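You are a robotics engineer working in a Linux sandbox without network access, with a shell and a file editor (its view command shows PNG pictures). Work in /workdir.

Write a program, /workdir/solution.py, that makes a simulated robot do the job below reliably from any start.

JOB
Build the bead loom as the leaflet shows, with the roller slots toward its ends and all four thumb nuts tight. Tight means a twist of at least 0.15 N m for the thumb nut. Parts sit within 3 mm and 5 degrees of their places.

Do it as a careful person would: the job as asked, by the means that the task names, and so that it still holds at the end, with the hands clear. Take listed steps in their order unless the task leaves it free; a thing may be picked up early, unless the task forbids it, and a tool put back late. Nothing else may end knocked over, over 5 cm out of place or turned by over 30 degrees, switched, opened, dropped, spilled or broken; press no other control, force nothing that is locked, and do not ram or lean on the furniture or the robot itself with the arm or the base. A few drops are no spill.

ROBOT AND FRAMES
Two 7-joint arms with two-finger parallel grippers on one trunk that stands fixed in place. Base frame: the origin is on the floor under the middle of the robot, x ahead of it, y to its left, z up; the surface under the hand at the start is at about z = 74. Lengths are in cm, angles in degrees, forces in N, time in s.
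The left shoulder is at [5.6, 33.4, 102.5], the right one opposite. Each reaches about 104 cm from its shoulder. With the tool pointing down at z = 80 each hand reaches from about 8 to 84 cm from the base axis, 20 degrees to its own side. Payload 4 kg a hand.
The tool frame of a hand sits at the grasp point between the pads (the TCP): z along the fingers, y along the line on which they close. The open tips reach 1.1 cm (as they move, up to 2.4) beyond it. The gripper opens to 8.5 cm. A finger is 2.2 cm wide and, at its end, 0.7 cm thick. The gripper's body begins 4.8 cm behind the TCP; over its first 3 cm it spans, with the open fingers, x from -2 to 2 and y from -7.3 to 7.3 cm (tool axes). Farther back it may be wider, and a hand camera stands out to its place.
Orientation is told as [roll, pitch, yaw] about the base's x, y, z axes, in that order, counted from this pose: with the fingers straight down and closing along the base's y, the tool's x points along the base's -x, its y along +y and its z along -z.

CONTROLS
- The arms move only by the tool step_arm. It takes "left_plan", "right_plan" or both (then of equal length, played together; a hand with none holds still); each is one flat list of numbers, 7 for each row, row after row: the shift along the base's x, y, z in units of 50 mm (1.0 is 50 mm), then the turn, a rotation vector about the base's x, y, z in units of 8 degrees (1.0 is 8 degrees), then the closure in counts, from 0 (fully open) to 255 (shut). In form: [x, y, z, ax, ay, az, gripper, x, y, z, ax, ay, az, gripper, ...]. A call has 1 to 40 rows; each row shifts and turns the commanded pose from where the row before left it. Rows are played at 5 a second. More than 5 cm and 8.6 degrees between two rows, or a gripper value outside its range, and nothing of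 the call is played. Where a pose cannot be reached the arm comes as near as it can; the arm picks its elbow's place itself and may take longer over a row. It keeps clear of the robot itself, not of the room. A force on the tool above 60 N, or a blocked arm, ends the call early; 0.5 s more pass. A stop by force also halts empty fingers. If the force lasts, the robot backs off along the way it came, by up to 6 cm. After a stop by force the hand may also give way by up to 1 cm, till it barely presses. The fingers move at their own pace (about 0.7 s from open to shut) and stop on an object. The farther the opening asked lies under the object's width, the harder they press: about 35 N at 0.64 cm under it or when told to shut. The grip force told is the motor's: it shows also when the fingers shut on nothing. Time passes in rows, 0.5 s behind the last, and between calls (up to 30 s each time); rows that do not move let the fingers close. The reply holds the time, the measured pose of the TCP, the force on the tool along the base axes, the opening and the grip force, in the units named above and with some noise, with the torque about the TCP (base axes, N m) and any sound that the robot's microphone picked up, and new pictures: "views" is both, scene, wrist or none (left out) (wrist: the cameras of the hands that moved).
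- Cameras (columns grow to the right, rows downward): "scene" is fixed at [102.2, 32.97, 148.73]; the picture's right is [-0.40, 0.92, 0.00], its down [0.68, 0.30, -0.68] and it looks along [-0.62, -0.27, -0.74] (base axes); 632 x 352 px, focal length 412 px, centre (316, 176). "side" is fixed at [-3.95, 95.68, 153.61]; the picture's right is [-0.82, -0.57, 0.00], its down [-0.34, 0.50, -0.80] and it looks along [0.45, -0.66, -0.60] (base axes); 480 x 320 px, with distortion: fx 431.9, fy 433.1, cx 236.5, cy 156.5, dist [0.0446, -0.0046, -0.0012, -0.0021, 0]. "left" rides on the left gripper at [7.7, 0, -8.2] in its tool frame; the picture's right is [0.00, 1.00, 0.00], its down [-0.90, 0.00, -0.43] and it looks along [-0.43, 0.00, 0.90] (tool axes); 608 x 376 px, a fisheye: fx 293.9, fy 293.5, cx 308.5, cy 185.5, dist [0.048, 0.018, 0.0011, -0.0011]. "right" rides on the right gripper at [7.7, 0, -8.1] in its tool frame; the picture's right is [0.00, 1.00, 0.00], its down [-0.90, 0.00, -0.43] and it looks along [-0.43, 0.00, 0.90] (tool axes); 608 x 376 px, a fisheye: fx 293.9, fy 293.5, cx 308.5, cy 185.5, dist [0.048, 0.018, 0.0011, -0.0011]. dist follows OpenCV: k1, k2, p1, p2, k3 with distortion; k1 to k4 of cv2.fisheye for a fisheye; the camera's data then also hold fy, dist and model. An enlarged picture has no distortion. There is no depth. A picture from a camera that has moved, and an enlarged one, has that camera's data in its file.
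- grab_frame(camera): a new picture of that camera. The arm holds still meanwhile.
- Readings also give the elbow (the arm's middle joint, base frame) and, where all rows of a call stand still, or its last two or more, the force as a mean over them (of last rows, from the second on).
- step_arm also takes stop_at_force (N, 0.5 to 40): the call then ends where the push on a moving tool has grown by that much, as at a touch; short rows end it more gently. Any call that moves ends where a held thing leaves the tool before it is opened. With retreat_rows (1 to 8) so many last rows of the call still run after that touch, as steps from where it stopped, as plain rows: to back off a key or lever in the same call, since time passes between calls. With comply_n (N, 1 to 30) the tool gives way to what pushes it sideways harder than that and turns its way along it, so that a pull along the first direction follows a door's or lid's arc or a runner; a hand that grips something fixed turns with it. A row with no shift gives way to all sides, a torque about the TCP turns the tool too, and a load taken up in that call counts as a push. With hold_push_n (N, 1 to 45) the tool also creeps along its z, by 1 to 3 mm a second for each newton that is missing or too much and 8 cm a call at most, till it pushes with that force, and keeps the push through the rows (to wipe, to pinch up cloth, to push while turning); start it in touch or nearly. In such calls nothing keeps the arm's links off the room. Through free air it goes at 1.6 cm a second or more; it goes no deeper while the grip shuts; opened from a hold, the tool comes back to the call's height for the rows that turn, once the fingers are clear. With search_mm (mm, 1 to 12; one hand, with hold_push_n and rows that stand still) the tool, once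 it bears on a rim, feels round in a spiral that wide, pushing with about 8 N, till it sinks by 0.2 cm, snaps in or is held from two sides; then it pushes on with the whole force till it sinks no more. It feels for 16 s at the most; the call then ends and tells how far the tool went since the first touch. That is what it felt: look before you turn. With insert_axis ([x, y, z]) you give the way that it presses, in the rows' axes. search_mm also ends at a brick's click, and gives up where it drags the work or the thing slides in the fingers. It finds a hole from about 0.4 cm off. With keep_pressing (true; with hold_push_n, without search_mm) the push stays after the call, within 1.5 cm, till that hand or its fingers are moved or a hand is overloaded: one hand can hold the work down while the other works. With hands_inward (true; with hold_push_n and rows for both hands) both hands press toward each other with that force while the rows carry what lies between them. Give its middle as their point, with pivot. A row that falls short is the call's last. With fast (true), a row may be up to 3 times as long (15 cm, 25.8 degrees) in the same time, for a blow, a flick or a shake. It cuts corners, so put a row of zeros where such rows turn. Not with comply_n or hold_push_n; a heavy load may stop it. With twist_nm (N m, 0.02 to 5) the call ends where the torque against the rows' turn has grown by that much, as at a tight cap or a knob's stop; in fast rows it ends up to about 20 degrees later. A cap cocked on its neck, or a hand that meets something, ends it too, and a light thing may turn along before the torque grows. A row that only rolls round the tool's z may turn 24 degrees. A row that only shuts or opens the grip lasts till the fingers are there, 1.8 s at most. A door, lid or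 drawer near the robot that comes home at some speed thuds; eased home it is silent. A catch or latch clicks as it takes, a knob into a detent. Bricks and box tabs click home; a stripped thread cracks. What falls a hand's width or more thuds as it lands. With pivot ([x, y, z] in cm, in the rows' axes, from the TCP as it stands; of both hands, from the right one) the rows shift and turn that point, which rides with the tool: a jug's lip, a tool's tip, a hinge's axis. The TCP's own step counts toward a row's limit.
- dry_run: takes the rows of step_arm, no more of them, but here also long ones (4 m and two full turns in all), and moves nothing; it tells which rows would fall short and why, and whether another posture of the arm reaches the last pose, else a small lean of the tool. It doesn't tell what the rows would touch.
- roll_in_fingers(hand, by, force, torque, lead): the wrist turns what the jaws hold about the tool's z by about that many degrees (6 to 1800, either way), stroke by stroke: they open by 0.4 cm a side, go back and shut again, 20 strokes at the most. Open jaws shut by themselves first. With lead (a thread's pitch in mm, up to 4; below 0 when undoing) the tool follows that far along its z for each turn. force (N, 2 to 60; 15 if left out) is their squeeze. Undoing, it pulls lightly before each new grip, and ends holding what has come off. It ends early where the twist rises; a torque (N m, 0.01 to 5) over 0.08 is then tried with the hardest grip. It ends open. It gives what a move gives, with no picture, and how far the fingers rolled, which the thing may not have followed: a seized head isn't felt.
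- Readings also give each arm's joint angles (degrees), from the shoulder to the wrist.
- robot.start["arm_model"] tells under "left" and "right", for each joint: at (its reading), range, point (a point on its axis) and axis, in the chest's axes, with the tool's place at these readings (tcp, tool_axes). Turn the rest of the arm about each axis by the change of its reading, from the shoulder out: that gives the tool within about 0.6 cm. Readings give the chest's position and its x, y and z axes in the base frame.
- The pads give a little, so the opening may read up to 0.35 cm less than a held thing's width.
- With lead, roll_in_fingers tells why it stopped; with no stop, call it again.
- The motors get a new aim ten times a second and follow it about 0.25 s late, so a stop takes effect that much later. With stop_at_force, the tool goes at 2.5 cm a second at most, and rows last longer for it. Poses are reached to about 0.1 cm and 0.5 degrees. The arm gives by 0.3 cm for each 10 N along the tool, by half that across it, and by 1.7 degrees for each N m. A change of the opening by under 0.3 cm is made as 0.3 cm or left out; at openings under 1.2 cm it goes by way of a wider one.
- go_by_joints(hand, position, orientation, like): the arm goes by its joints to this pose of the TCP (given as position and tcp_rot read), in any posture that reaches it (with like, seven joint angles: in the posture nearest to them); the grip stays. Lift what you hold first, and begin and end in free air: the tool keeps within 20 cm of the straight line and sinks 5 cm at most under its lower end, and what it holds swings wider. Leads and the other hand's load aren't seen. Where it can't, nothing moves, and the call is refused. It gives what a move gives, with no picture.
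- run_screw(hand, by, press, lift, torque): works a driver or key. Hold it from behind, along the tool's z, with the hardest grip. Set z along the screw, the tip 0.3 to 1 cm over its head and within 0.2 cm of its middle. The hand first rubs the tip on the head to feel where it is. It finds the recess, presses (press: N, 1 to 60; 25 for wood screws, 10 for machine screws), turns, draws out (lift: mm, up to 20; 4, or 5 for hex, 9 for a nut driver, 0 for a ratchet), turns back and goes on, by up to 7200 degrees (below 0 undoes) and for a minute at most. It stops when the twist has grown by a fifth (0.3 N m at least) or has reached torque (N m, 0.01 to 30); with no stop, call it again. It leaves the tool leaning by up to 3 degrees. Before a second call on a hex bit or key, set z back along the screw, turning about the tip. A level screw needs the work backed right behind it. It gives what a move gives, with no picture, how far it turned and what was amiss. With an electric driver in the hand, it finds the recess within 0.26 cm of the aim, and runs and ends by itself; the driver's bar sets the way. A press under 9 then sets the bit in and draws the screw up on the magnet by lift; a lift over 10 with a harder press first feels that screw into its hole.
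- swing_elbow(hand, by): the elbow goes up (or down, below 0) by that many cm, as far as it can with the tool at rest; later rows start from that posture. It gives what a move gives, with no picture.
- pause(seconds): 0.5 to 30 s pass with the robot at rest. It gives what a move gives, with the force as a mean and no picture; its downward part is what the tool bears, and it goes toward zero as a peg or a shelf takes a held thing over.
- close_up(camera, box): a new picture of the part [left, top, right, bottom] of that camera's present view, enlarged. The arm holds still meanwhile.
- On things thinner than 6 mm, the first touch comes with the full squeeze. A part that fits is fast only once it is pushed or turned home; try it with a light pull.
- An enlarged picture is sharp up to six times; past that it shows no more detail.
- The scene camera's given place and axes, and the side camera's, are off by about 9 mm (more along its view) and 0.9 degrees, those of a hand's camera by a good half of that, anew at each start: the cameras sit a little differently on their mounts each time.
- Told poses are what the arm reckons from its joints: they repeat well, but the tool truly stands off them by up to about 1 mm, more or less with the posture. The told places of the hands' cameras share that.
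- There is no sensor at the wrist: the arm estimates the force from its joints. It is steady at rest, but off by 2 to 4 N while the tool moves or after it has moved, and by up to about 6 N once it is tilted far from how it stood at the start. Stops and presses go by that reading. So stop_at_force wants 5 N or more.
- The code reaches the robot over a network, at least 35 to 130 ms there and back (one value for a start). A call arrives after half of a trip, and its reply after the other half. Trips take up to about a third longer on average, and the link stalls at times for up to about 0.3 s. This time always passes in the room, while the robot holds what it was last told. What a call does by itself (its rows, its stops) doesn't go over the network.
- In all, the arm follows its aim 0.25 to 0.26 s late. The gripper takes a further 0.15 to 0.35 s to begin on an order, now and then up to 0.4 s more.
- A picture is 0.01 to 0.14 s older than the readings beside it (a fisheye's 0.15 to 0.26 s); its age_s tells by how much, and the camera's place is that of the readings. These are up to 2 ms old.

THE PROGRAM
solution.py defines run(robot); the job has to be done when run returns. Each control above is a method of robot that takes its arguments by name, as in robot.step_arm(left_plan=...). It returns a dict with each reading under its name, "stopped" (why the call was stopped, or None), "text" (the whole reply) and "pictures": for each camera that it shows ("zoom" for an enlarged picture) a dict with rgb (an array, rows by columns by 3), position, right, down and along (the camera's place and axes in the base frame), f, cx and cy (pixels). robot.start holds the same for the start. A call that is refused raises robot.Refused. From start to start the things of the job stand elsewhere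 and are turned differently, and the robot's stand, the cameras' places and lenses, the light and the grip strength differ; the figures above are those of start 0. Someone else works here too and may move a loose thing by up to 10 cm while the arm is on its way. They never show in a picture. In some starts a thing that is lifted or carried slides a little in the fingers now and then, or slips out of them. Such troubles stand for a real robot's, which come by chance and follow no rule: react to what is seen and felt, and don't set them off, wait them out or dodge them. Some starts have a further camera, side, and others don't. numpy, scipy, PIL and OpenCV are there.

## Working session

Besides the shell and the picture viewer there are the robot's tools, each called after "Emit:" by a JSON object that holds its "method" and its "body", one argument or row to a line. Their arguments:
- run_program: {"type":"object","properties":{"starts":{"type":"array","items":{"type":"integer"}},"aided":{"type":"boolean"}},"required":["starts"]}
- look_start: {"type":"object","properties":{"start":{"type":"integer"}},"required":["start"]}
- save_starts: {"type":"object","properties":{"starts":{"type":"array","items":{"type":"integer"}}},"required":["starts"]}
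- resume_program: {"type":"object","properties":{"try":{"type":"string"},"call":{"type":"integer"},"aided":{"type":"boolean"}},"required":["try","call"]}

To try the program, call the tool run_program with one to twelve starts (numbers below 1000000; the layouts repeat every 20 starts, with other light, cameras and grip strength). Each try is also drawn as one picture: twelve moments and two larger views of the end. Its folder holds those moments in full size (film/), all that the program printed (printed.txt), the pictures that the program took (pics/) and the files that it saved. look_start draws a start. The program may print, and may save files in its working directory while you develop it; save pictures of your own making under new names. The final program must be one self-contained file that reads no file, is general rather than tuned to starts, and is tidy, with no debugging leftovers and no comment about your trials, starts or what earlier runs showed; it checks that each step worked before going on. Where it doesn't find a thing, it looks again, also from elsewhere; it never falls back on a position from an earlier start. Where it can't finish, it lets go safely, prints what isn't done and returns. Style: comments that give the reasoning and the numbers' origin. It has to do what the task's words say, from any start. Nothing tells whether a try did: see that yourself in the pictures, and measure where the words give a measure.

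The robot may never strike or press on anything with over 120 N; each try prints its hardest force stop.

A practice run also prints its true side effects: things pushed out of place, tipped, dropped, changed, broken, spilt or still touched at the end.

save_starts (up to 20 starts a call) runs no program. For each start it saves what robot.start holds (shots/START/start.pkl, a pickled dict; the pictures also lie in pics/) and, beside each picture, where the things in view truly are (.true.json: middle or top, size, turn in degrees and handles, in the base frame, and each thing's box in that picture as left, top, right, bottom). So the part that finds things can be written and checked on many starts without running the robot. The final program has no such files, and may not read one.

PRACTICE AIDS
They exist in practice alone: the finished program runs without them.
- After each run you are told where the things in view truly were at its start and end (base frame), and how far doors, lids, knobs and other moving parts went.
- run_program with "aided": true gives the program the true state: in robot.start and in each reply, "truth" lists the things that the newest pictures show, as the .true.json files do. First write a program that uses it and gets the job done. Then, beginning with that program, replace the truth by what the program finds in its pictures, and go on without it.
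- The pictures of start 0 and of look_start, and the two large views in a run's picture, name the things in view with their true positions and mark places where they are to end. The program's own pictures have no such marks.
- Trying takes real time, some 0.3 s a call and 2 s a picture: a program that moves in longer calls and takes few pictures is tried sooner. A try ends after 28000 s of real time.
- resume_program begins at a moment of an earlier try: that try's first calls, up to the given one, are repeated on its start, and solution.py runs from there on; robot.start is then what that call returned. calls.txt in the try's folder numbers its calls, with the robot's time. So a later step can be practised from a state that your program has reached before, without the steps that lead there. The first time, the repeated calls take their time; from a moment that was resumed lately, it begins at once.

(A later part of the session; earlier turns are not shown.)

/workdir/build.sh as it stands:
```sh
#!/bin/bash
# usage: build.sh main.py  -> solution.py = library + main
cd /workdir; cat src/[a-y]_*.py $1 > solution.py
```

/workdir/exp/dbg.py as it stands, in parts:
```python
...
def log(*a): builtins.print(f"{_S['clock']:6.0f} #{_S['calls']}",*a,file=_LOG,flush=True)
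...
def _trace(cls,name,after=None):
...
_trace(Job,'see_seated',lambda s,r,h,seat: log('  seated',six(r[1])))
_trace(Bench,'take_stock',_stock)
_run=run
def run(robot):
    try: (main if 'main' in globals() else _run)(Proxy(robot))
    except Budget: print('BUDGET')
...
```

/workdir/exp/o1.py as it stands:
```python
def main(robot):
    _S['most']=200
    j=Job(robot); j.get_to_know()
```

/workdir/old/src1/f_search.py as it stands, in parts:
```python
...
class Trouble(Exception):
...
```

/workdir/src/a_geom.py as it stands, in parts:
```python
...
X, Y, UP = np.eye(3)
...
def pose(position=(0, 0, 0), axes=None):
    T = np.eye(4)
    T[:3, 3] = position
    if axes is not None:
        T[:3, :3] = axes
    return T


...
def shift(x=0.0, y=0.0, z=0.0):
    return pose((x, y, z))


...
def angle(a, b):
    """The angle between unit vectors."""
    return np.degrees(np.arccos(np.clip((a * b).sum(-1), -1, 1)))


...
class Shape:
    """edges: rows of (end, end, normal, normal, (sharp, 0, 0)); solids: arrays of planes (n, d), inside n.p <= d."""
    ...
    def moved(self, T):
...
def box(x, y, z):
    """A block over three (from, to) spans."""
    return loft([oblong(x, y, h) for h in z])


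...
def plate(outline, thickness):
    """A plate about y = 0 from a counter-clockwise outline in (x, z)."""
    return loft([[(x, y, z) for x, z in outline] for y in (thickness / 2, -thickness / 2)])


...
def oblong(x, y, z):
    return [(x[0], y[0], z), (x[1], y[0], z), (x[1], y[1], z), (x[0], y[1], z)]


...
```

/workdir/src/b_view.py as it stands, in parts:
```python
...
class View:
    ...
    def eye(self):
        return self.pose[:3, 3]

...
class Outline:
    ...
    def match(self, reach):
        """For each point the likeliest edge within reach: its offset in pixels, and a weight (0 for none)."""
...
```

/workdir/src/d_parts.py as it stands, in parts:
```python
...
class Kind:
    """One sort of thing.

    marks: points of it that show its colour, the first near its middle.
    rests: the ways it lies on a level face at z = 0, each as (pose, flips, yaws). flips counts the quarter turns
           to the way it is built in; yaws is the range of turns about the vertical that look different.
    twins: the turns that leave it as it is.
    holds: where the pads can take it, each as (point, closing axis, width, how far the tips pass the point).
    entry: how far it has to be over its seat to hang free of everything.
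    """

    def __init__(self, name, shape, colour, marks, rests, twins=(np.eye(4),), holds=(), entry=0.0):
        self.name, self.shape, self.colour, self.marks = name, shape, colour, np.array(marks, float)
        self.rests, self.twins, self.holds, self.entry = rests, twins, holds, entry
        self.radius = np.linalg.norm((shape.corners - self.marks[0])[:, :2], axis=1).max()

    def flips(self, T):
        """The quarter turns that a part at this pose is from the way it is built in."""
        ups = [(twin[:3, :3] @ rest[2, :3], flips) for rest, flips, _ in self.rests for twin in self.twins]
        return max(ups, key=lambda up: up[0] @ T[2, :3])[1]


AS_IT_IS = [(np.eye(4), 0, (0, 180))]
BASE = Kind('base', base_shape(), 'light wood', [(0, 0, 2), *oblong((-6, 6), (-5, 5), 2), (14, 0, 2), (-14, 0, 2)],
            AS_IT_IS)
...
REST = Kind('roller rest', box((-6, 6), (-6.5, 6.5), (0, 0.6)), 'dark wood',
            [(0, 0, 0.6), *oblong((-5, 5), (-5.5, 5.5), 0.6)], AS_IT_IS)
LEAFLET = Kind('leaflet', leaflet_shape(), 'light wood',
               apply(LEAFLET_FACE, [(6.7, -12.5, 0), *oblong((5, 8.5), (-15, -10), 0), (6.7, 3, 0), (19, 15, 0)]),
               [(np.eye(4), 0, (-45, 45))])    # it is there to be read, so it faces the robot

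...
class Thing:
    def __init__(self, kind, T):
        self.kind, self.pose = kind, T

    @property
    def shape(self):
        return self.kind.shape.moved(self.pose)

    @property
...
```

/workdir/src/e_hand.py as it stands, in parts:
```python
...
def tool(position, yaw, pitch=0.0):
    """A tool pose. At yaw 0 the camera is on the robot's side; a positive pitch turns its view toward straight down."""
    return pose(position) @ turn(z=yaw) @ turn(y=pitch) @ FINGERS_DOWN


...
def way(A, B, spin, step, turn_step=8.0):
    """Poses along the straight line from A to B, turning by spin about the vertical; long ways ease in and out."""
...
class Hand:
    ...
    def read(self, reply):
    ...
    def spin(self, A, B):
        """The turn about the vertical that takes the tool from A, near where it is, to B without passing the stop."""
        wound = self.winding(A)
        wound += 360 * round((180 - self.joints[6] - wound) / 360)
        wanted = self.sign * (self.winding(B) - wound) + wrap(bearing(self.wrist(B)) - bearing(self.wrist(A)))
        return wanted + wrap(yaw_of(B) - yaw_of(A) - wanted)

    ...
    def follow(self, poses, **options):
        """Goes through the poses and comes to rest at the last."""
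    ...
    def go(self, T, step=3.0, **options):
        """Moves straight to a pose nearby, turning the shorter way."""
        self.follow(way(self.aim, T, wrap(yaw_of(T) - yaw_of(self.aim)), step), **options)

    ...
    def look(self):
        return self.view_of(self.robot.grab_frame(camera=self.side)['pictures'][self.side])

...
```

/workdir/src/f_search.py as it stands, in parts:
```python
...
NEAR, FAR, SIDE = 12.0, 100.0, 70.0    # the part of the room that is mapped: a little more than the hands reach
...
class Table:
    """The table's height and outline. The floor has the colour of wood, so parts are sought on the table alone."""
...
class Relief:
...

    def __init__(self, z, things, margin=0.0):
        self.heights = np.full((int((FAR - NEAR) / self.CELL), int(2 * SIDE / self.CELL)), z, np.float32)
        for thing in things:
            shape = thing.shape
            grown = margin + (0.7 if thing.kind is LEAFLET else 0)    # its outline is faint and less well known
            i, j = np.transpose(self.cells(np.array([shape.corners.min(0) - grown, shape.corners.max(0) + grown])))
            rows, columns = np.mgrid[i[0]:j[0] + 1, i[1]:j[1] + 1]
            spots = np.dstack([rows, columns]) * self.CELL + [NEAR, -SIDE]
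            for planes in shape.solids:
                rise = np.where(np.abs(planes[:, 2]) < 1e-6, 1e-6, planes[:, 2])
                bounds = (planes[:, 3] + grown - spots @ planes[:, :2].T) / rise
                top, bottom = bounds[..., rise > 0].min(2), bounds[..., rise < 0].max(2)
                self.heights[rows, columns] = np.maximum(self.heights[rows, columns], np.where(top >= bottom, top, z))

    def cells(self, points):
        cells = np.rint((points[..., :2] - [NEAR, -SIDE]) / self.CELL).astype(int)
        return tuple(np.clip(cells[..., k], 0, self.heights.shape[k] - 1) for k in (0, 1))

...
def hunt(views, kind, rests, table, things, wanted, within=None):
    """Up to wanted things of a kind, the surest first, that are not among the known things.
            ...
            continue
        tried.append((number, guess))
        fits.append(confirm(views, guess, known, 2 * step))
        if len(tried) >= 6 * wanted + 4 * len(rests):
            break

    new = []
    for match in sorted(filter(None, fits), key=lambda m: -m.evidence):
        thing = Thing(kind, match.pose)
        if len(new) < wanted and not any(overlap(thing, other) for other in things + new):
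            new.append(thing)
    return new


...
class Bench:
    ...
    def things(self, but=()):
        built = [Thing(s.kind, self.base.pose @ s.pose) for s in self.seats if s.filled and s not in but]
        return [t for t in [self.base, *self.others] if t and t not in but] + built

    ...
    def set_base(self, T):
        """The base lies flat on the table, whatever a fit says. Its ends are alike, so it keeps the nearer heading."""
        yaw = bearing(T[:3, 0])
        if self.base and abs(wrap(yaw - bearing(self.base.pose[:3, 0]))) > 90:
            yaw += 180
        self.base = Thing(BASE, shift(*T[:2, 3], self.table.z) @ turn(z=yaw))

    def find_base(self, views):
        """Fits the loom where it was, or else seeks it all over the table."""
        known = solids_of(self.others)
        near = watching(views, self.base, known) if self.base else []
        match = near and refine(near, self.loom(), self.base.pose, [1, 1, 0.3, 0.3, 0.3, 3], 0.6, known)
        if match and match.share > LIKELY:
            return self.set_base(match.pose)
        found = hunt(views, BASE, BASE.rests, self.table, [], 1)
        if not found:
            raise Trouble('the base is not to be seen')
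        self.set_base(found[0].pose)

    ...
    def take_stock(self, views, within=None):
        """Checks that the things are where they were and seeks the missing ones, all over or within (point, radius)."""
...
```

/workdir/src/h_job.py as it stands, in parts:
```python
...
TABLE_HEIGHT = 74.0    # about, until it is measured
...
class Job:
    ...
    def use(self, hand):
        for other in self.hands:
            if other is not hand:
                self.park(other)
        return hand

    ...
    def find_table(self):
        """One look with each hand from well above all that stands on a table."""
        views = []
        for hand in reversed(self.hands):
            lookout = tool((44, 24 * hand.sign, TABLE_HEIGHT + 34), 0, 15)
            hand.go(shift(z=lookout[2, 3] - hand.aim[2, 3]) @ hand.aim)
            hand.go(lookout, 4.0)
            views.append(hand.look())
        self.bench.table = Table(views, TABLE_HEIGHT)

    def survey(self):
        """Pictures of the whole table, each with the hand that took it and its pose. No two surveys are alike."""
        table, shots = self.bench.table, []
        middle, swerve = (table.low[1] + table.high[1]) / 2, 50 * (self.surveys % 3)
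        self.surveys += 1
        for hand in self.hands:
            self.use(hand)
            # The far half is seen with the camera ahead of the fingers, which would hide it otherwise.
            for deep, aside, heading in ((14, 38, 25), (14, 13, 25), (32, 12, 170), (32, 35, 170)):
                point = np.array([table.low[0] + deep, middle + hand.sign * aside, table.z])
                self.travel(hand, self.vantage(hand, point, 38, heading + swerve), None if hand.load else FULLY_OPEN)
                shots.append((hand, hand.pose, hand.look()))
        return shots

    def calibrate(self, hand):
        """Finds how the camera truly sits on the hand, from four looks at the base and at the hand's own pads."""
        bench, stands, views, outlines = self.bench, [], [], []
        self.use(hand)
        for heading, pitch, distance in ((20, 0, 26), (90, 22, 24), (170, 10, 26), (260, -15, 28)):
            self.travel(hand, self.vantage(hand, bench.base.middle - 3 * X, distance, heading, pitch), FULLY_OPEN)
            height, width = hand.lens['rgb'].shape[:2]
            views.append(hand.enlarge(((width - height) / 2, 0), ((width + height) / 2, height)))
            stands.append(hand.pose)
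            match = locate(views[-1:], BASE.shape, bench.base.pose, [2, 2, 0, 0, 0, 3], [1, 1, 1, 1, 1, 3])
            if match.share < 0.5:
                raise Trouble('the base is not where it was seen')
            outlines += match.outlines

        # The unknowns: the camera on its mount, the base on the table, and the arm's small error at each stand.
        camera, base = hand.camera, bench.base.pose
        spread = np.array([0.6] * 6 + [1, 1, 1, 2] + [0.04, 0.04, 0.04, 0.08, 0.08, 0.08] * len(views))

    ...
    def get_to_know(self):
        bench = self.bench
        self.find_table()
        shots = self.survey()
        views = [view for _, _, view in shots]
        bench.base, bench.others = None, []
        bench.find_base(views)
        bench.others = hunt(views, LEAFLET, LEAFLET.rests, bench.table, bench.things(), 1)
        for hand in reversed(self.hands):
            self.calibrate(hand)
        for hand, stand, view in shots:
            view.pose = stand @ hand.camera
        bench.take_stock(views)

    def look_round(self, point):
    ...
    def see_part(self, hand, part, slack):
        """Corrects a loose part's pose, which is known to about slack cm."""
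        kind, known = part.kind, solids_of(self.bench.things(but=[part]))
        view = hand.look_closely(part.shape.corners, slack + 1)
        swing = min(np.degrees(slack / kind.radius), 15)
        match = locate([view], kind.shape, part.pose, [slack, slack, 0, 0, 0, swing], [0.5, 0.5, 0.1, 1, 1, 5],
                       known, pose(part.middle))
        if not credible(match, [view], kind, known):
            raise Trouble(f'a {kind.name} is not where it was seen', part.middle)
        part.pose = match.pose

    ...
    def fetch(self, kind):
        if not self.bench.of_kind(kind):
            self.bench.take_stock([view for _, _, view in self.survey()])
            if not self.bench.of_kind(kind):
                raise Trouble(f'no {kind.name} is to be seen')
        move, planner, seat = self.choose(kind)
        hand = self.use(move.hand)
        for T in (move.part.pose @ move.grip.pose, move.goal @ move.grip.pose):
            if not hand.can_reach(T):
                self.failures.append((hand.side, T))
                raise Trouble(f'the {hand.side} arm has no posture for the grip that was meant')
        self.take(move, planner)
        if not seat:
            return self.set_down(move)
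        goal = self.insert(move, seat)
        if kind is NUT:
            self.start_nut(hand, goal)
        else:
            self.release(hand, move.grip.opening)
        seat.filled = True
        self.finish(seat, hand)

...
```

View /workdir/tmp/m.png

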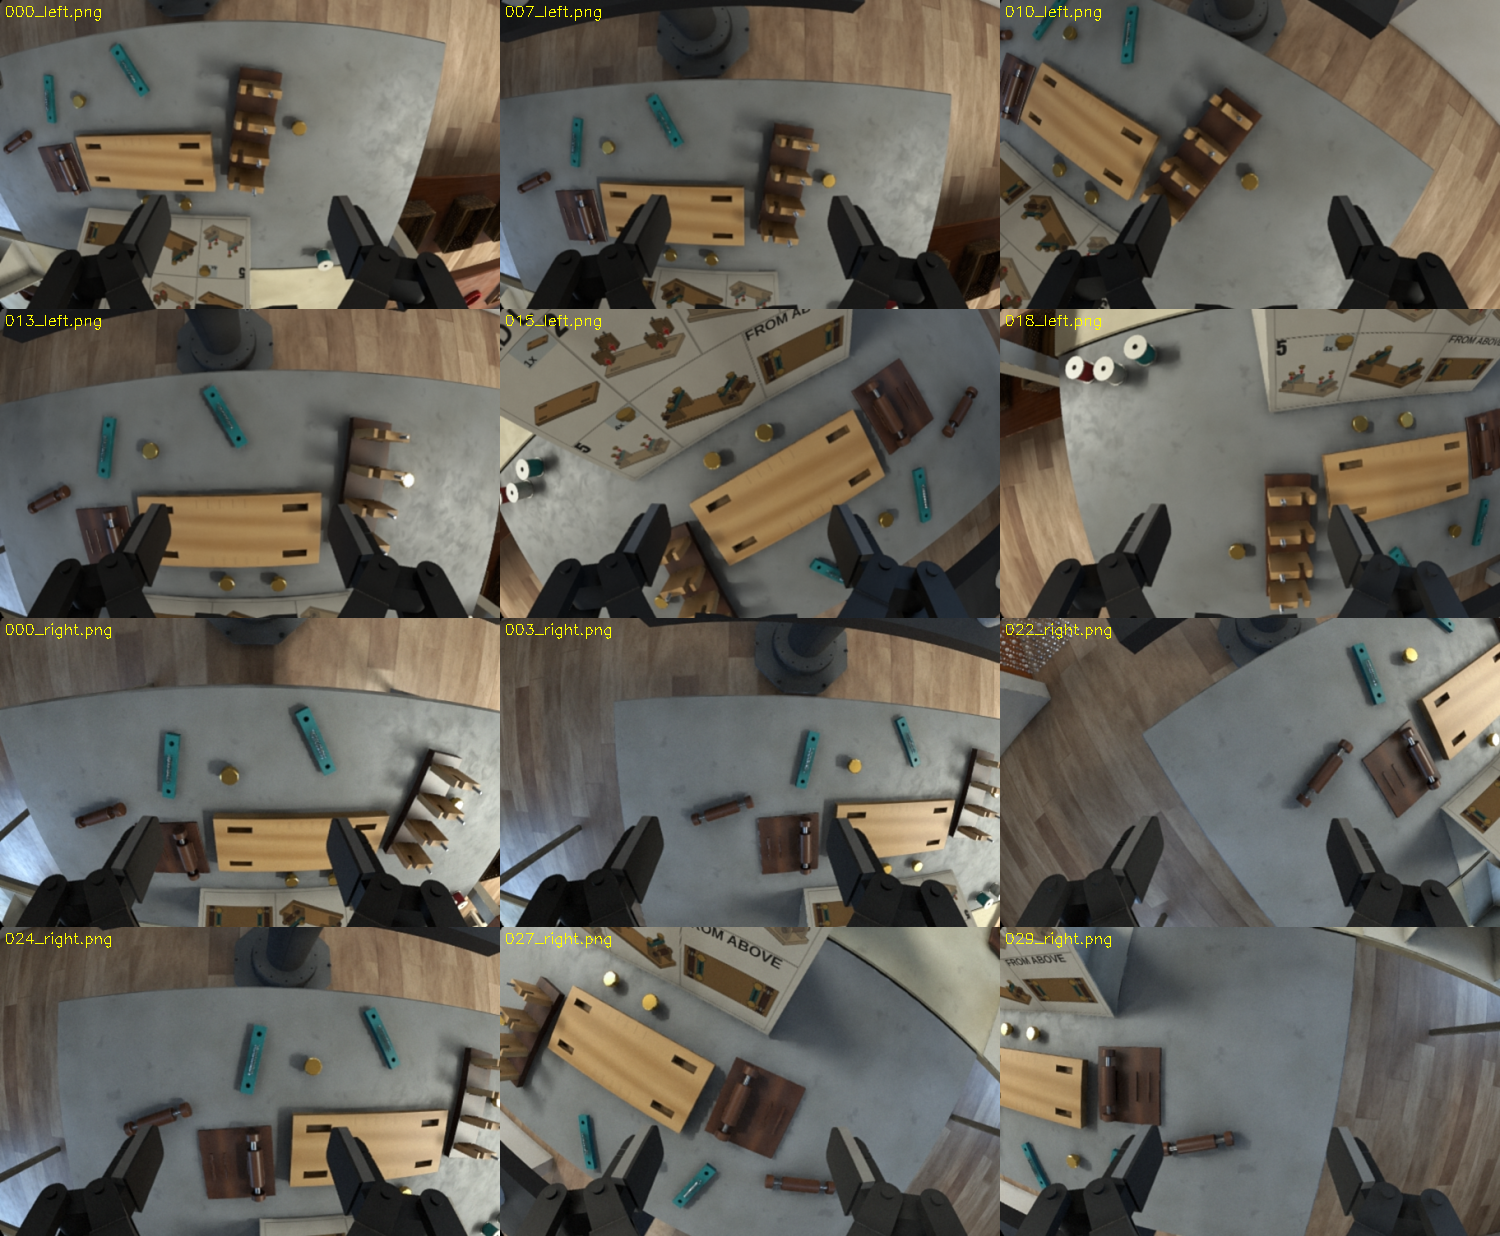

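```bash
cd /workdir && python3 - <<'EOF'
def sub(f,a,b,n=1):
    s=open(f).read(); assert a in s,(f,a); open(f,'w').write(s.replace(a,b))
f='src/d_parts.py'
sub(f,'''    entry: how far it has to be over its seat to hang free of everything.
    """

    def __init__(self, name, shape, colour, marks, rests, twins=(np.eye(4),), holds=(), entry=0.0):
        self.name, self.shape, self.colour, self.marks = name, shape, colour, np.array(marks, float)
        self.rests, self.twins, self.holds, self.entry = rests, twins, holds, entry
''','''    entry: how far it has to be over its seat to hang free of everything.
    extra: what hands have to keep clear of besides its shape.
    """

    def __init__(self, name, shape, colour, marks, rests, twins=(np.eye(4),), holds=(), entry=0.0, extra=Shape()):
        self.name, self.shape, self.colour, self.marks = name, shape, colour, np.array(marks, float)
        self.rests, self.twins, self.holds, self.entry, self.bulk = rests, twins, holds, entry, shape + extra
''')
sub(f,"""*oblong((-5, 5), (-5.5, 5.5), 0.6)], AS_IT_IS)""","""*oblong((-5, 5), (-5.5, 5.5), 0.6)], AS_IT_IS,
            extra=box((-4.7, 4.7), (-4.7, 4.7), (0, 1.0)))    # its rails, whichever way they run""")
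sub(f,"""               [(np.eye(4), 0, (-45, 45))])    # it is there to be read, so it faces the robot""","""               [(np.eye(4), 0, (-45, 45))],    # it is there to be read, so it faces the robot
               extra=plate([(-0.8, 0), (20, 0), (15, 27.4)], 43.4))    # 0.7 cm more, since its outline is faint""")
sub(f,'''    def __init__(self, kind, T):
        self.kind, self.pose = kind, T

    @property
    def shape(self):
        return self.kind.shape.moved(self.pose)
''','''    def __init__(self, kind, T, evidence=0.0):
        self.kind, self.pose, self.evidence = kind, T, evidence

    @property
    def shape(self):
        return self.kind.shape.moved(self.pose)
''')
f='src/f_search.py'
sub(f,'''    def __init__(self, z, things, margin=0.0):
        self.heights = np.full((int((FAR - NEAR) / self.CELL), int(2 * SIDE / self.CELL)), z, np.float32)
        for thing in things:
            shape = thing.shape
            grown = margin + (0.7 if thing.kind is LEAFLET else 0)    # its outline is faint and less well known
            i, j = np.transpose(self.cells(np.array([shape.corners.min(0) - grown, shape.corners.max(0) + grown])))''','''    def __init__(self, z, things, margin=0.0):
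        self.heights = np.full((int((FAR - NEAR) / self.CELL), int(2 * SIDE / self.CELL)), z, np.float32)
        for thing in things:
            shape = thing.kind.bulk.moved(thing.pose) if margin else thing.shape
            i, j = np.transpose(self.cells(np.array([shape.corners.min(0) - margin, shape.corners.max(0) + margin])))''')
sub(f,"planes[:, 3] + grown - spots","planes[:, 3] + margin - spots")
sub(f,"thing = Thing(kind, match.pose)\n        if len(new)","thing = Thing(kind, match.pose, match.evidence)\n        if len(new)")
sub(f,'''        """Fits the loom where it was, or else seeks it all over the table."""''','''        """Fits the loom where it was, or else seeks it all over the table.

        That is done in each view by itself, since cameras that aren't calibrated yet disagree by a centimetre or two.
        """''')
sub(f,'''        found = hunt(views, BASE, BASE.rests, self.table, [], 1)
        if not found:
            raise Trouble('the base is not to be seen')
        self.set_base(found[0].pose)''','''        found = [thing for view in views for thing in hunt([view], BASE, BASE.rests, self.table, [], 1)]
        if not found:
            raise Trouble('the base is not to be seen')
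        self.set_base(max(found, key=lambda thing: thing.evidence).pose)''')
f='src/h_job.py'
sub(f,'''        """One look with each hand from well above all that stands on a table."""
        views = []
        for hand in reversed(self.hands):
            lookout = tool((44, 24 * hand.sign, TABLE_HEIGHT + 34), 0, 15)
            hand.go(shift(z=lookout[2, 3] - hand.aim[2, 3]) @ hand.aim)
            hand.go(lookout, 4.0)
            views.append(hand.look())
        self.bench.table = Table(views, TABLE_HEIGHT)
''','''        """Looks down and ahead with each hand, from well above all that stands on a table. Returns the views."""
        views, height = [], TABLE_HEIGHT + 34
        for hand in reversed(self.hands):
            hand.go(shift(z=height - hand.aim[2, 3]) @ hand.aim)
            for pitch in (15, -10):
                lookout = tool((44, 22 * hand.sign, height), 10 * hand.sign, pitch)
                hand.follow(way(hand.aim, lookout, hand.spin(hand.aim, lookout), 4.0))
                views.append(hand.look())
        self.bench.table = Table(views, TABLE_HEIGHT)
        return views
''')
sub(f,'''        """Pictures of the whole table, each with the hand that took it and its pose. No two surveys are alike."""
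        table, shots = self.bench.table, []''','''        """Views of the whole table. Each survey looks from other sides than the one before."""
        table, views = self.bench.table, []''')
sub(f,'''                shots.append((hand, hand.pose, hand.look()))
        return shots''','''                views.append(hand.look())
        return views''')
sub(f,'''        bench = self.bench
        self.find_table()
        shots = self.survey()
        views = [view for _, _, view in shots]
        bench.base, bench.others = None, []
        bench.find_base(views)
        bench.others = hunt(views, LEAFLET, LEAFLET.rests, bench.table, bench.things(), 1)
        for hand in reversed(self.hands):
            self.calibrate(hand)
        for hand, stand, view in shots:
            view.pose = stand @ hand.camera
        bench.take_stock(views)
''','''        bench = self.bench
        views = self.survey() if bench.table else self.find_table()    # a second try looks from elsewhere
        bench.find_base(views)
        for hand in self.hands:
            self.calibrate(hand)
        bench.take_stock(self.survey())
''')
sub(f,"self.bench.take_stock([view for _, _, view in self.survey()])","self.bench.take_stock(self.survey())")
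sub(f,"""        for hand in self.hands:
            self.use(hand)
            # The far half""","""        for hand in reversed(self.hands):
            self.use(hand)
            # The far half""")
EOF
./build.sh "exp/dbg.py exp/o1.py" && python3 -c "import solution"; rm -f log.txt
```

```text
(no output)
```

Emit:
{"method": "run_program", "body": {
  "starts": [0,5],
  "aided": true
}}

```text
start 0: the program ran to its end; ended at 89 s after 45 calls; force stops 0; side effects: none; picture: runs/016_start0/film.png
truly, at the start (base frame, cm): loom base middle [59.2, 7.7, 75.0], turned 90.0 degrees; loom cheek middle [44.1, 31.5, 79.0], turned -98.0 degrees; loom cheek middle [49.6, 30.7, 79.0], turned -98.0 degrees; loom cheek middle [55.2, 29.9, 79.0], turned -98.0 degrees; loom cheek middle [60.7, 29.2, 79.0], turned -98.0 degrees; warp roller middle [61.8, -12.9, 75.8], turned -85.0 degrees; warp comb middle [40.7, 8.0, 74.9], turned -61.0 degrees; warp roller middle [54.4, -29.1, 75.2], turned -160.0 degrees; warp comb middle [44.7, -13.4, 74.9], turned 78.0 degrees; thumb nut middle [51.8, 38.8, 75.0], turned -146.0 degrees; thumb nut middle [69.4, 15.9, 75.0], turned 61.0 degrees; thumb nut middle [45.6, -4.4, 75.0], turned -65.0 degrees; thumb nut middle [69.1, 6.8, 75.0], turned 139.0 degrees; cheek rack middle [52.4, 30.3, 74.8], turned -98.0 degrees; roller rest middle [62.1, -15.9, 74.5], turned -85.0 degrees
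truly, at the end (base frame, cm): loom base middle [59.2, 7.7, 75.0], turned 90.0 degrees; loom cheek middle [44.1, 31.5, 79.0], turned -98.0 degrees; loom cheek middle [49.6, 30.7, 79.0], turned -98.0 degrees; loom cheek middle [55.2, 29.9, 79.0], turned -98.0 degrees; loom cheek middle [60.7, 29.2, 79.0], turned -98.0 degrees; warp roller middle [61.8, -12.9, 75.8], turned -85.0 degrees; warp comb middle [40.7, 8.0, 74.9], turned -61.0 degrees; warp roller middle [54.4, -29.1, 75.2], turned -160.0 degrees; warp comb middle [44.7, -13.4, 74.9], turned 78.0 degrees; thumb nut middle [51.8, 38.8, 75.0], turned -146.0 degrees; thumb nut middle [69.4, 15.9, 75.0], turned 61.0 degrees; thumb nut middle [45.6, -4.4, 75.0], turned -65.0 degrees; thumb nut middle [69.1, 6.8, 75.0], turned 139.0 degrees; cheek rack middle [52.4, 30.3, 74.8], turned -98.0 degrees; thread spool middle [87.0, 49.0, 76.2], turned 180.0 degrees; thread spool middle [85.0, 55.0, 76.2], turned 180.0 degrees

start 5: the program ran to its end; ended at 91 s after 45 calls; force stops 0; side effects: none; picture: runs/016_start5/film.png
truly, at the start (base frame, cm): loom base middle [59.0, -0.8, 75.0], turned -113.0 degrees; loom cheek middle [49.7, 24.3, 79.0], turned -87.0 degrees; loom cheek middle [55.3, 24.6, 79.0], turned -87.0 degrees; loom cheek middle [60.9, 24.9, 79.0], turned -87.0 degrees; loom cheek middle [66.5, 25.2, 79.0], turned -87.0 degrees; warp roller middle [54.0, -38.0, 75.2], turned 62.0 degrees; warp comb middle [42.5, -19.2, 74.9], turned 11.0 degrees; warp roller middle [79.8, -31.5, 75.2], turned 44.0 degrees; warp comb middle [40.4, -32.5, 74.9], turned -176.0 degrees; thumb nut middle [39.4, 11.9, 75.0], turned 66.0 degrees; thumb nut middle [41.0, 20.9, 75.0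], turned -169.0 degrees; thumb nut middle [36.7, -8.2, 75.0], turned -98.0 degrees; thumb nut middle [43.9, -9.6, 75.0], turned -7.0 degrees; cheek rack middle [58.1, 24.7, 74.8], turned -87.0 degrees; roller rest middle [62.0, -26.5, 74.5], turned -90.0 degrees; leaflet middle [82.9, -1.0, 87.3], turned -90.0 degrees
truly, at the end (base frame, cm): loom base middle [59.0, -0.8, 75.0], turned -113.0 degrees; loom cheek middle [49.7, 24.3, 79.0], turned -87.0 degrees; loom cheek middle [55.3, 24.6, 79.0], turned -87.0 degrees; loom cheek middle [60.9, 24.9, 79.0], turned -87.0 degrees; loom cheek middle [66.5, 25.2, 79.0], turned -87.0 degrees; warp roller middle [54.0, -38.0, 75.2], turned 62.0 degrees; warp comb middle [42.5, -19.2, 74.9], turned 11.0 degrees; warp roller middle [79.8, -31.5, 75.2], turned 44.0 degrees; warp comb middle [40.4, -32.5, 74.9], turned -176.0 degrees; thumb nut middle [39.4, 11.9, 75.0], turned 66.0 degrees; thumb nut middle [41.0, 20.9, 75.0], turned -169.0 degrees; thumb nut middle [36.7, -8.2, 75.0], turned -98.0 degrees; thumb nut middle [43.9, -9.6, 75.0], turned -7.0 degrees; cheek rack middle [58.1, 24.7, 74.8], turned -87.0 degrees; thread spool middle [87.0, 39.0, 76.2], turned 180.0 degrees; thread spool middle [85.0, 45.0, 76.2], turned 180.0 degrees
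```

```bash
cd /workdir; cat runs/016_start0/log.txt runs/016_start5/log.txt | cut -c1-220
```

```text
     0 #0 find_table
    10 #10 calibrate left
    22 #13    calibrate [ 0.41 -0.04 -0.51 -0.36  0.11  0.43] sh 0.99 n 349 d000
    26 #15    calibrate [ 0.47  0.31 -0.22 -0.28  0.48  0.32] sh 0.74 n 340 d001
    29 #17    calibrate [ 0.92  0.43 -0.59  0.02 -0.16  0.52] sh 1.00 n 307 d002
    33 #19    calibrate [ 0.31  0.82 -0.43  0.05  0.22  0.37] sh 0.80 n 396 d003
    33 #19   camera [  7.87   0.2   -8.71 -19.76 -19.67  88.21] base [59.2   7.73 73.97  0.    0.   90.19]
    33 #19 calibrate right
    44 #22    calibrate [-0.49 -0.34  0.22  0.03  0.04 -0.73] sh 0.99 n 379 d004
    48 #24    calibrate [-0.36  0.32  0.14  0.39  0.05 -0.68] sh 1.00 n 312 d005
    52 #26    calibrate [ 0.41  0.44  0.13  0.   -0.3  -0.47] sh 0.99 n 315 d006
    56 #28    calibrate [ 0.42 -0.36  0.09  0.02 -0.16 -0.63] sh 1.00 n 407 d007
    56 #28   camera [  7.78   0.37  -8.09 -20.21 -19.9   87.87] base [59.26  7.79 74.04  0.    0.   90.08]
    56 #28 survey
    89 #45 take_stock 
    89 #45   base [59.18  7.82 74.04  0.    0.   90.18] table [ 34. -65.] [94. 67.] 74.04
    89 #45      leaflet [76.47 -3.41 80.14] yaw -0 tilt 0
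    89 #45      cheek rack [52.36 30.34 75.  ] yaw 172 tilt 0
    89 #45      roller rest [ 62.14 -15.84  74.42] yaw 95 tilt 0
    89 #45      cheek [60.77 29.25 78.75] yaw -98 tilt 1
    89 #45      cheek [55.2  29.97 78.65] yaw -98 tilt 1
    89 #45      cheek [49.57 30.75 78.64] yaw -98 tilt 1
    89 #45      cheek [44.08 31.44 78.76] yaw -98 tilt 1
    89 #45      comb [40.65  8.   74.7 ] yaw 29 tilt 1
    89 #45      comb [ 44.67 -13.35  74.34] yaw 168 tilt 0
    89 #45      roller [ 54.39 -29.1   75.1 ] yaw 110 tilt 0
    89 #45      roller [ 61.88 -12.8   75.75] yaw 5 tilt 0
    89 #45      thumb nut [45.57 -4.38 75.4 ] yaw 13 tilt 0
    89 #45      thumb nut [69.44 15.95 75.48] yaw 0 tilt 0
    89 #45      thumb nut [51.78 38.8  75.39] yaw 16 tilt 0
    89 #45      thumb nut [69.08  6.95 75.39] yaw 1 tilt 0
    89 #45 real 91
     0 #0 find_table
    10 #10 calibrate left
    23 #13    calibrate [ 0.25  0.22 -0.4  -1.65 -1.54  0.52] sh 0.70 n 353 d000
    27 #15    calibrate [ 0.05  0.33 -0.47  0.1  -0.05  0.04] sh 0.58 n 348 d001
    31 #17    calibrate [-0.82  0.11 -0.01  0.15 -0.54  0.22] sh 0.60 n 306 d002
    35 #19    calibrate [-0.13  0.46 -1.14 -0.19  0.25 -0.05] sh 0.91 n 342 d003
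    35 #19   camera [  7.71   0.07  -9.33 -19.8  -19.72  87.96] base [58.99 -0.79 73.94  0.    0.   66.82]
    35 #19 calibrate right
    46 #22    calibrate [ 0.55 -0.62 -0.6  -0.37 -0.51  0.17] sh 0.99 n 347 d004
    49 #24    calibrate [-0.14 -0.45 -0.79 -0.24 -0.09  0.01] sh 1.00 n 306 d005
    53 #26    calibrate [-0.56  0.1  -0.66 -0.23  0.3   0.05] sh 1.00 n 290 d006
    57 #28    calibrate [ 0.27  0.81 -0.44  0.13  0.2   0.16] sh 0.88 n 392 d007
    57 #28   camera [  8.31   0.05  -8.9  -19.57 -20.01  88.36] base [59.04 -0.78 74.01  0.    0.   66.84]
    57 #28 survey
    91 #45 take_stock 
    91 #45   base [59.06 -0.79 74.01  0.    0.   66.8 ] table [ 34. -60.] [94. 57.] 74.01
    91 #45      leaflet [ 76.48 -13.53  80.11] yaw -0 tilt 1
    91 #45      cheek rack [58.13 24.74 74.73] yaw 3 tilt 0
    91 #45      roller rest [ 62.01 -26.58  74.44] yaw 90 tilt 0
    91 #45      cheek [49.67 24.24 78.59] yaw -87 tilt 1
    91 #45      cheek [55.31 24.52 78.68] yaw -86 tilt 0
    91 #45      cheek [60.95 24.94 78.62] yaw -87 tilt 0
    91 #45      cheek [66.55 25.25 78.64] yaw -87 tilt 1
    91 #45      comb [ 40.39 -32.52  74.5 ] yaw 94 tilt 3
    91 #45      comb [ 42.46 -19.29  74.39] yaw 101 tilt 1
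    91 #45      roller [ 54.03 -37.97  75.19] yaw 152 tilt 0
    91 #45      roller [ 79.89 -31.54  75.2 ] yaw 134 tilt 1
    91 #45      thumb nut [40.98 20.69 75.55] yaw -0 tilt 0
    91 #45      thumb nut [39.44 11.75 75.56] yaw 19 tilt 0
    91 #45      thumb nut [36.68 -8.29 75.25] yaw -0 tilt 1
    91 #45      thumb nut [43.85 -9.65 75.36] yaw 15 tilt 0
    91 #45 real 88
```

```bash
cd /workdir && cat > ed.py <<'EOF'
def sub(f,a,b):
    f='/workdir/src/'+[x for x in __import__('os').listdir('/workdir/src') if x.startswith(f+'_')][0] if len(f)==1 else f
    s=open(f).read(); assert s.count(a)==1,(f,s.count(a),a); open(f,'w').write(s.replace(a,b))
EOF
python3 - <<'EOF'
from ed import sub
sub('h',"[2, 2, 0, 0, 0, 3], [1, 1, 1, 1, 1, 3])","[1.5, 1.5, 1.2, 0, 0, 2], [1, 1, 1, 1, 1, 3])")
sub('h',"[0.5, 0.5, 0.1, 1, 1, 5]","[0.5, 0.5, 0.3, 2, 2, 5]")
sub('exp/dbg.py',"_trace(Bench,'take_stock',_stock)","_trace(Bench,'take_stock',_stock)\n_sp=Job.see_part\ndef see_part(s,h,p,k): _sp(s,h,p,k); log('      part',p.middle,f'tilt {angle(p.pose[:3,2],UP):.1f}')\nJob.see_part=see_part")
EOF
./build.sh "exp/dbg.py" && python3 -c "import solution"; rm -f log.txt
```

```text
(no output)
```

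Emit:
{"method": "run_program", "body": {
  "starts": [0,5],
  "aided": true
}}

```text
start 0: the program ran to its end; ended at 1345 s after 797 calls; force stops 0; side effects: loom cheek0 is still touched; picture: runs/017_start0/film.png
truly, at the start (base frame, cm): loom base middle [59.2, 7.7, 75.0], turned 90.0 degrees; loom cheek middle [44.1, 31.5, 79.0], turned -98.0 degrees; loom cheek middle [49.6, 30.7, 79.0], turned -98.0 degrees; loom cheek middle [55.2, 29.9, 79.0], turned -98.0 degrees; loom cheek middle [60.7, 29.2, 79.0], turned -98.0 degrees; warp roller middle [61.8, -12.9, 75.8], turned -85.0 degrees; warp comb middle [40.7, 8.0, 74.9], turned -61.0 degrees; warp roller middle [54.4, -29.1, 75.2], turned -160.0 degrees; warp comb middle [44.7, -13.4, 74.9], turned 78.0 degrees; thumb nut middle [51.8, 38.8, 75.0], turned -146.0 degrees; thumb nut middle [69.4, 15.9, 75.0], turned 61.0 degrees; thumb nut middle [45.6, -4.4, 75.0], turned -65.0 degrees; thumb nut middle [69.1, 6.8, 75.0], turned 139.0 degrees; cheek rack middle [52.4, 30.3, 74.8], turned -98.0 degrees; roller rest middle [62.1, -15.9, 74.5], turned -85.0 degrees
truly, at the end (base frame, cm): loom base middle [59.2, 7.7, 75.0], turned 90.0 degrees; loom cheek middle [35.0, 42.0, 101.4], turned 45.0 degrees; loom cheek middle [55.3, -3.1, 79.3], turned -90.0 degrees; loom cheek middle [63.2, -3.1, 79.3], turned -90.0 degrees; loom cheek middle [63.2, 18.5, 79.3], turned 91.0 degrees; warp roller middle [61.8, -12.9, 75.8], turned -85.0 degrees; warp comb middle [40.7, 8.0, 74.9], turned -61.0 degrees; warp roller middle [54.4, -29.1, 75.2], turned -160.0 degrees; warp comb middle [44.7, -13.4, 74.9], turned 78.0 degrees; thumb nut middle [51.8, 38.8, 75.0], turned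 -146.0 degrees; thumb nut middle [69.4, 15.9, 75.0], turned 61.0 degrees; thumb nut middle [45.6, -4.4, 75.0], turned -65.0 degrees; thumb nut middle [69.1, 6.8, 75.0], turned 139.0 degrees; cheek rack middle [52.4, 30.3, 74.8], turned -98.0 degrees
143 Trouble: the cheek in the fingers is not to be made out.
270 Trouble: the cheek in the fingers is not to be made out.
347 Trouble: the cheek in the fingers is not to be made out.
385 Trouble: the cheek in the fingers is not to be made out.
420 Trouble: the cheek in the fingers is not to be made out.
457 Trouble: the cheek in the fingers is not to be made out.
493 Trouble: the cheek in the fingers is not to be made out.
530 Trouble: the cheek in the fingers is not to be made out.
568 Trouble: the cheek in the fingers is not to be made out.
605 Trouble: the cheek in the fingers is not to be made out.
642 Trouble: the cheek in the fingers is not to be made out.
679 Trouble: the cheek in the fingers is not to be made out.
716 Trouble: the cheek in the fingers is not to be made out.
752 Trouble: the cheek in the fingers is not to be made out.
789 Trouble: the cheek in the fingers is not to be made out.
826 Trouble: the cheek in the fingers is not to be made out.
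863 Trouble: the cheek in the fingers is not to be made out.
900 Trouble: the cheek in the fingers is not to be made out.
937 Trouble: the cheek in the fingers is not to be made out.
974 Trouble: the cheek in the fingers is not to be made out.
1010 Trouble: the cheek in the fingers is not to be made out.
1047 Trouble: the cheek in the fingers is not to be made out.
1084 Trouble: the cheek in the fingers is not to be made out.
1121 Trouble: the cheek in the fingers is not to be made out.
1155 Trouble: the cheek in the fingers is not to be made out.
1192 Trouble: the cheek in the fingers is not to be made out.
1229 Trouble: the cheek in the fingers is not to be made out.
1266 Trouble: the cheek in the fingers is not to be made out.
1302 Trouble: the cheek in the fingers is not to be made out.
1339 Trouble: the cheek in the fingers is not to be made out.
1344 Not done: cheek, roller, roller, comb, comb, thumb nut, thumb nut, thumb nut, thumb nut.

start 5: the program ran to its end; ended at 1336 s after 525 calls; force stops 0; side effects: none; picture: runs/017_start5/film.png
truly, at the start (base frame, cm): loom base middle [59.0, -0.8, 75.0], turned -113.0 degrees; loom cheek middle [49.7, 24.3, 79.0], turned -87.0 degrees; loom cheek middle [55.3, 24.6, 79.0], turned -87.0 degrees; loom cheek middle [60.9, 24.9, 79.0], turned -87.0 degrees; loom cheek middle [66.5, 25.2, 79.0], turned -87.0 degrees; warp roller middle [54.0, -38.0, 75.2], turned 62.0 degrees; warp comb middle [42.5, -19.2, 74.9], turned 11.0 degrees; warp roller middle [79.8, -31.5, 75.2], turned 44.0 degrees; warp comb middle [40.4, -32.5, 74.9], turned -176.0 degrees; thumb nut middle [39.4, 11.9, 75.0], turned 66.0 degrees; thumb nut middle [41.0, 20.9, 75.0], turned -169.0 degrees; thumb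 nut middle [36.7, -8.2, 75.0], turned -98.0 degrees; thumb nut middle [43.9, -9.6, 75.0], turned -7.0 degrees; cheek rack middle [58.1, 24.7, 74.8], turned -87.0 degrees; roller rest middle [62.0, -26.5, 74.5], turned -90.0 degrees; leaflet middle [82.9, -1.0, 87.3], turned -90.0 degrees
truly, at the end (base frame, cm): loom base middle [59.0, -0.8, 75.0], turned -113.0 degrees; loom cheek middle [59.6, 10.7, 79.3], turned 67.0 degrees; loom cheek middle [51.1, -9.1, 79.3], turned -114.0 degrees; loom cheek middle [67.0, 7.6, 79.3], turned 67.0 degrees; loom cheek middle [58.5, -12.3, 79.3], turned -113.0 degrees; warp roller middle [54.0, -12.1, 80.0], turned -113.0 degrees; warp comb middle [62.8, 7.7, 82.9], turned 67.0 degrees; warp roller middle [64.1, 10.7, 80.0], turned 67.0 degrees; warp comb middle [55.3, -9.3, 82.9], turned 68.0 degrees; thumb nut middle [39.4, 11.9, 75.0], turned 66.0 degrees; thumb nut middle [51.7, -7.7, 84.4], turned 136.0 degrees; thumb nut middle [36.7, -8.2, 75.0], turned -98.0 degrees; thumb nut middle [43.9, -9.6, 75.0], turned -7.0 degrees; cheek rack middle [58.1, 24.7, 74.8], turned -87.0 degrees; roller rest middle [62.0, -26.5, 74.5], turned -90.0 degrees
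570 Trouble: the loom is not where it was seen.
590 Trouble: the loom is not where it was seen.
616 Trouble: the loom is not where it was seen.
642 Trouble: the loom is not where it was seen.
668 Trouble: the loom is not where it was seen.
694 Trouble: the loom is not where it was seen.
721 Trouble: the loom is not where it was seen.
747 Trouble: the loom is not where it was seen.
774 Trouble: the loom is not where it was seen.
800 Trouble: the loom is not where it was seen.
828 Trouble: the loom is not where it was seen.
854 Trouble: the loom is not where it was seen.
881 Trouble: the loom is not where it was seen.
908 Trouble: the loom is not where it was seen.
934 Trouble: the loom is not where it was seen.
960 Trouble: the loom is not where it was seen.
986 Trouble: the loom is not where it was seen.
1012 Trouble: the loom is not where it was seen.
1039 Trouble: the loom is not where it was seen.
1064 Trouble: the loom is not where it was seen.
1090 Trouble: the loom is not where it was seen.
1117 Trouble: the loom is not where it was seen.
1143 Trouble: the loom is not where it was seen.
1170 Trouble: the loom is not where it was seen.
1196 Trouble: the loom is not where it was seen.
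1223 Trouble: the loom is not where it was seen.
1249 Trouble: the loom is not where it was seen.
1275 Trouble: the loom is not where it was seen.
1301 Trouble: the loom is not where it was seen.
1327 Trouble: the loom is not where it was seen.
1336 Not done: thumb nut, thumb nut, thumb nut, thumb nut.
```

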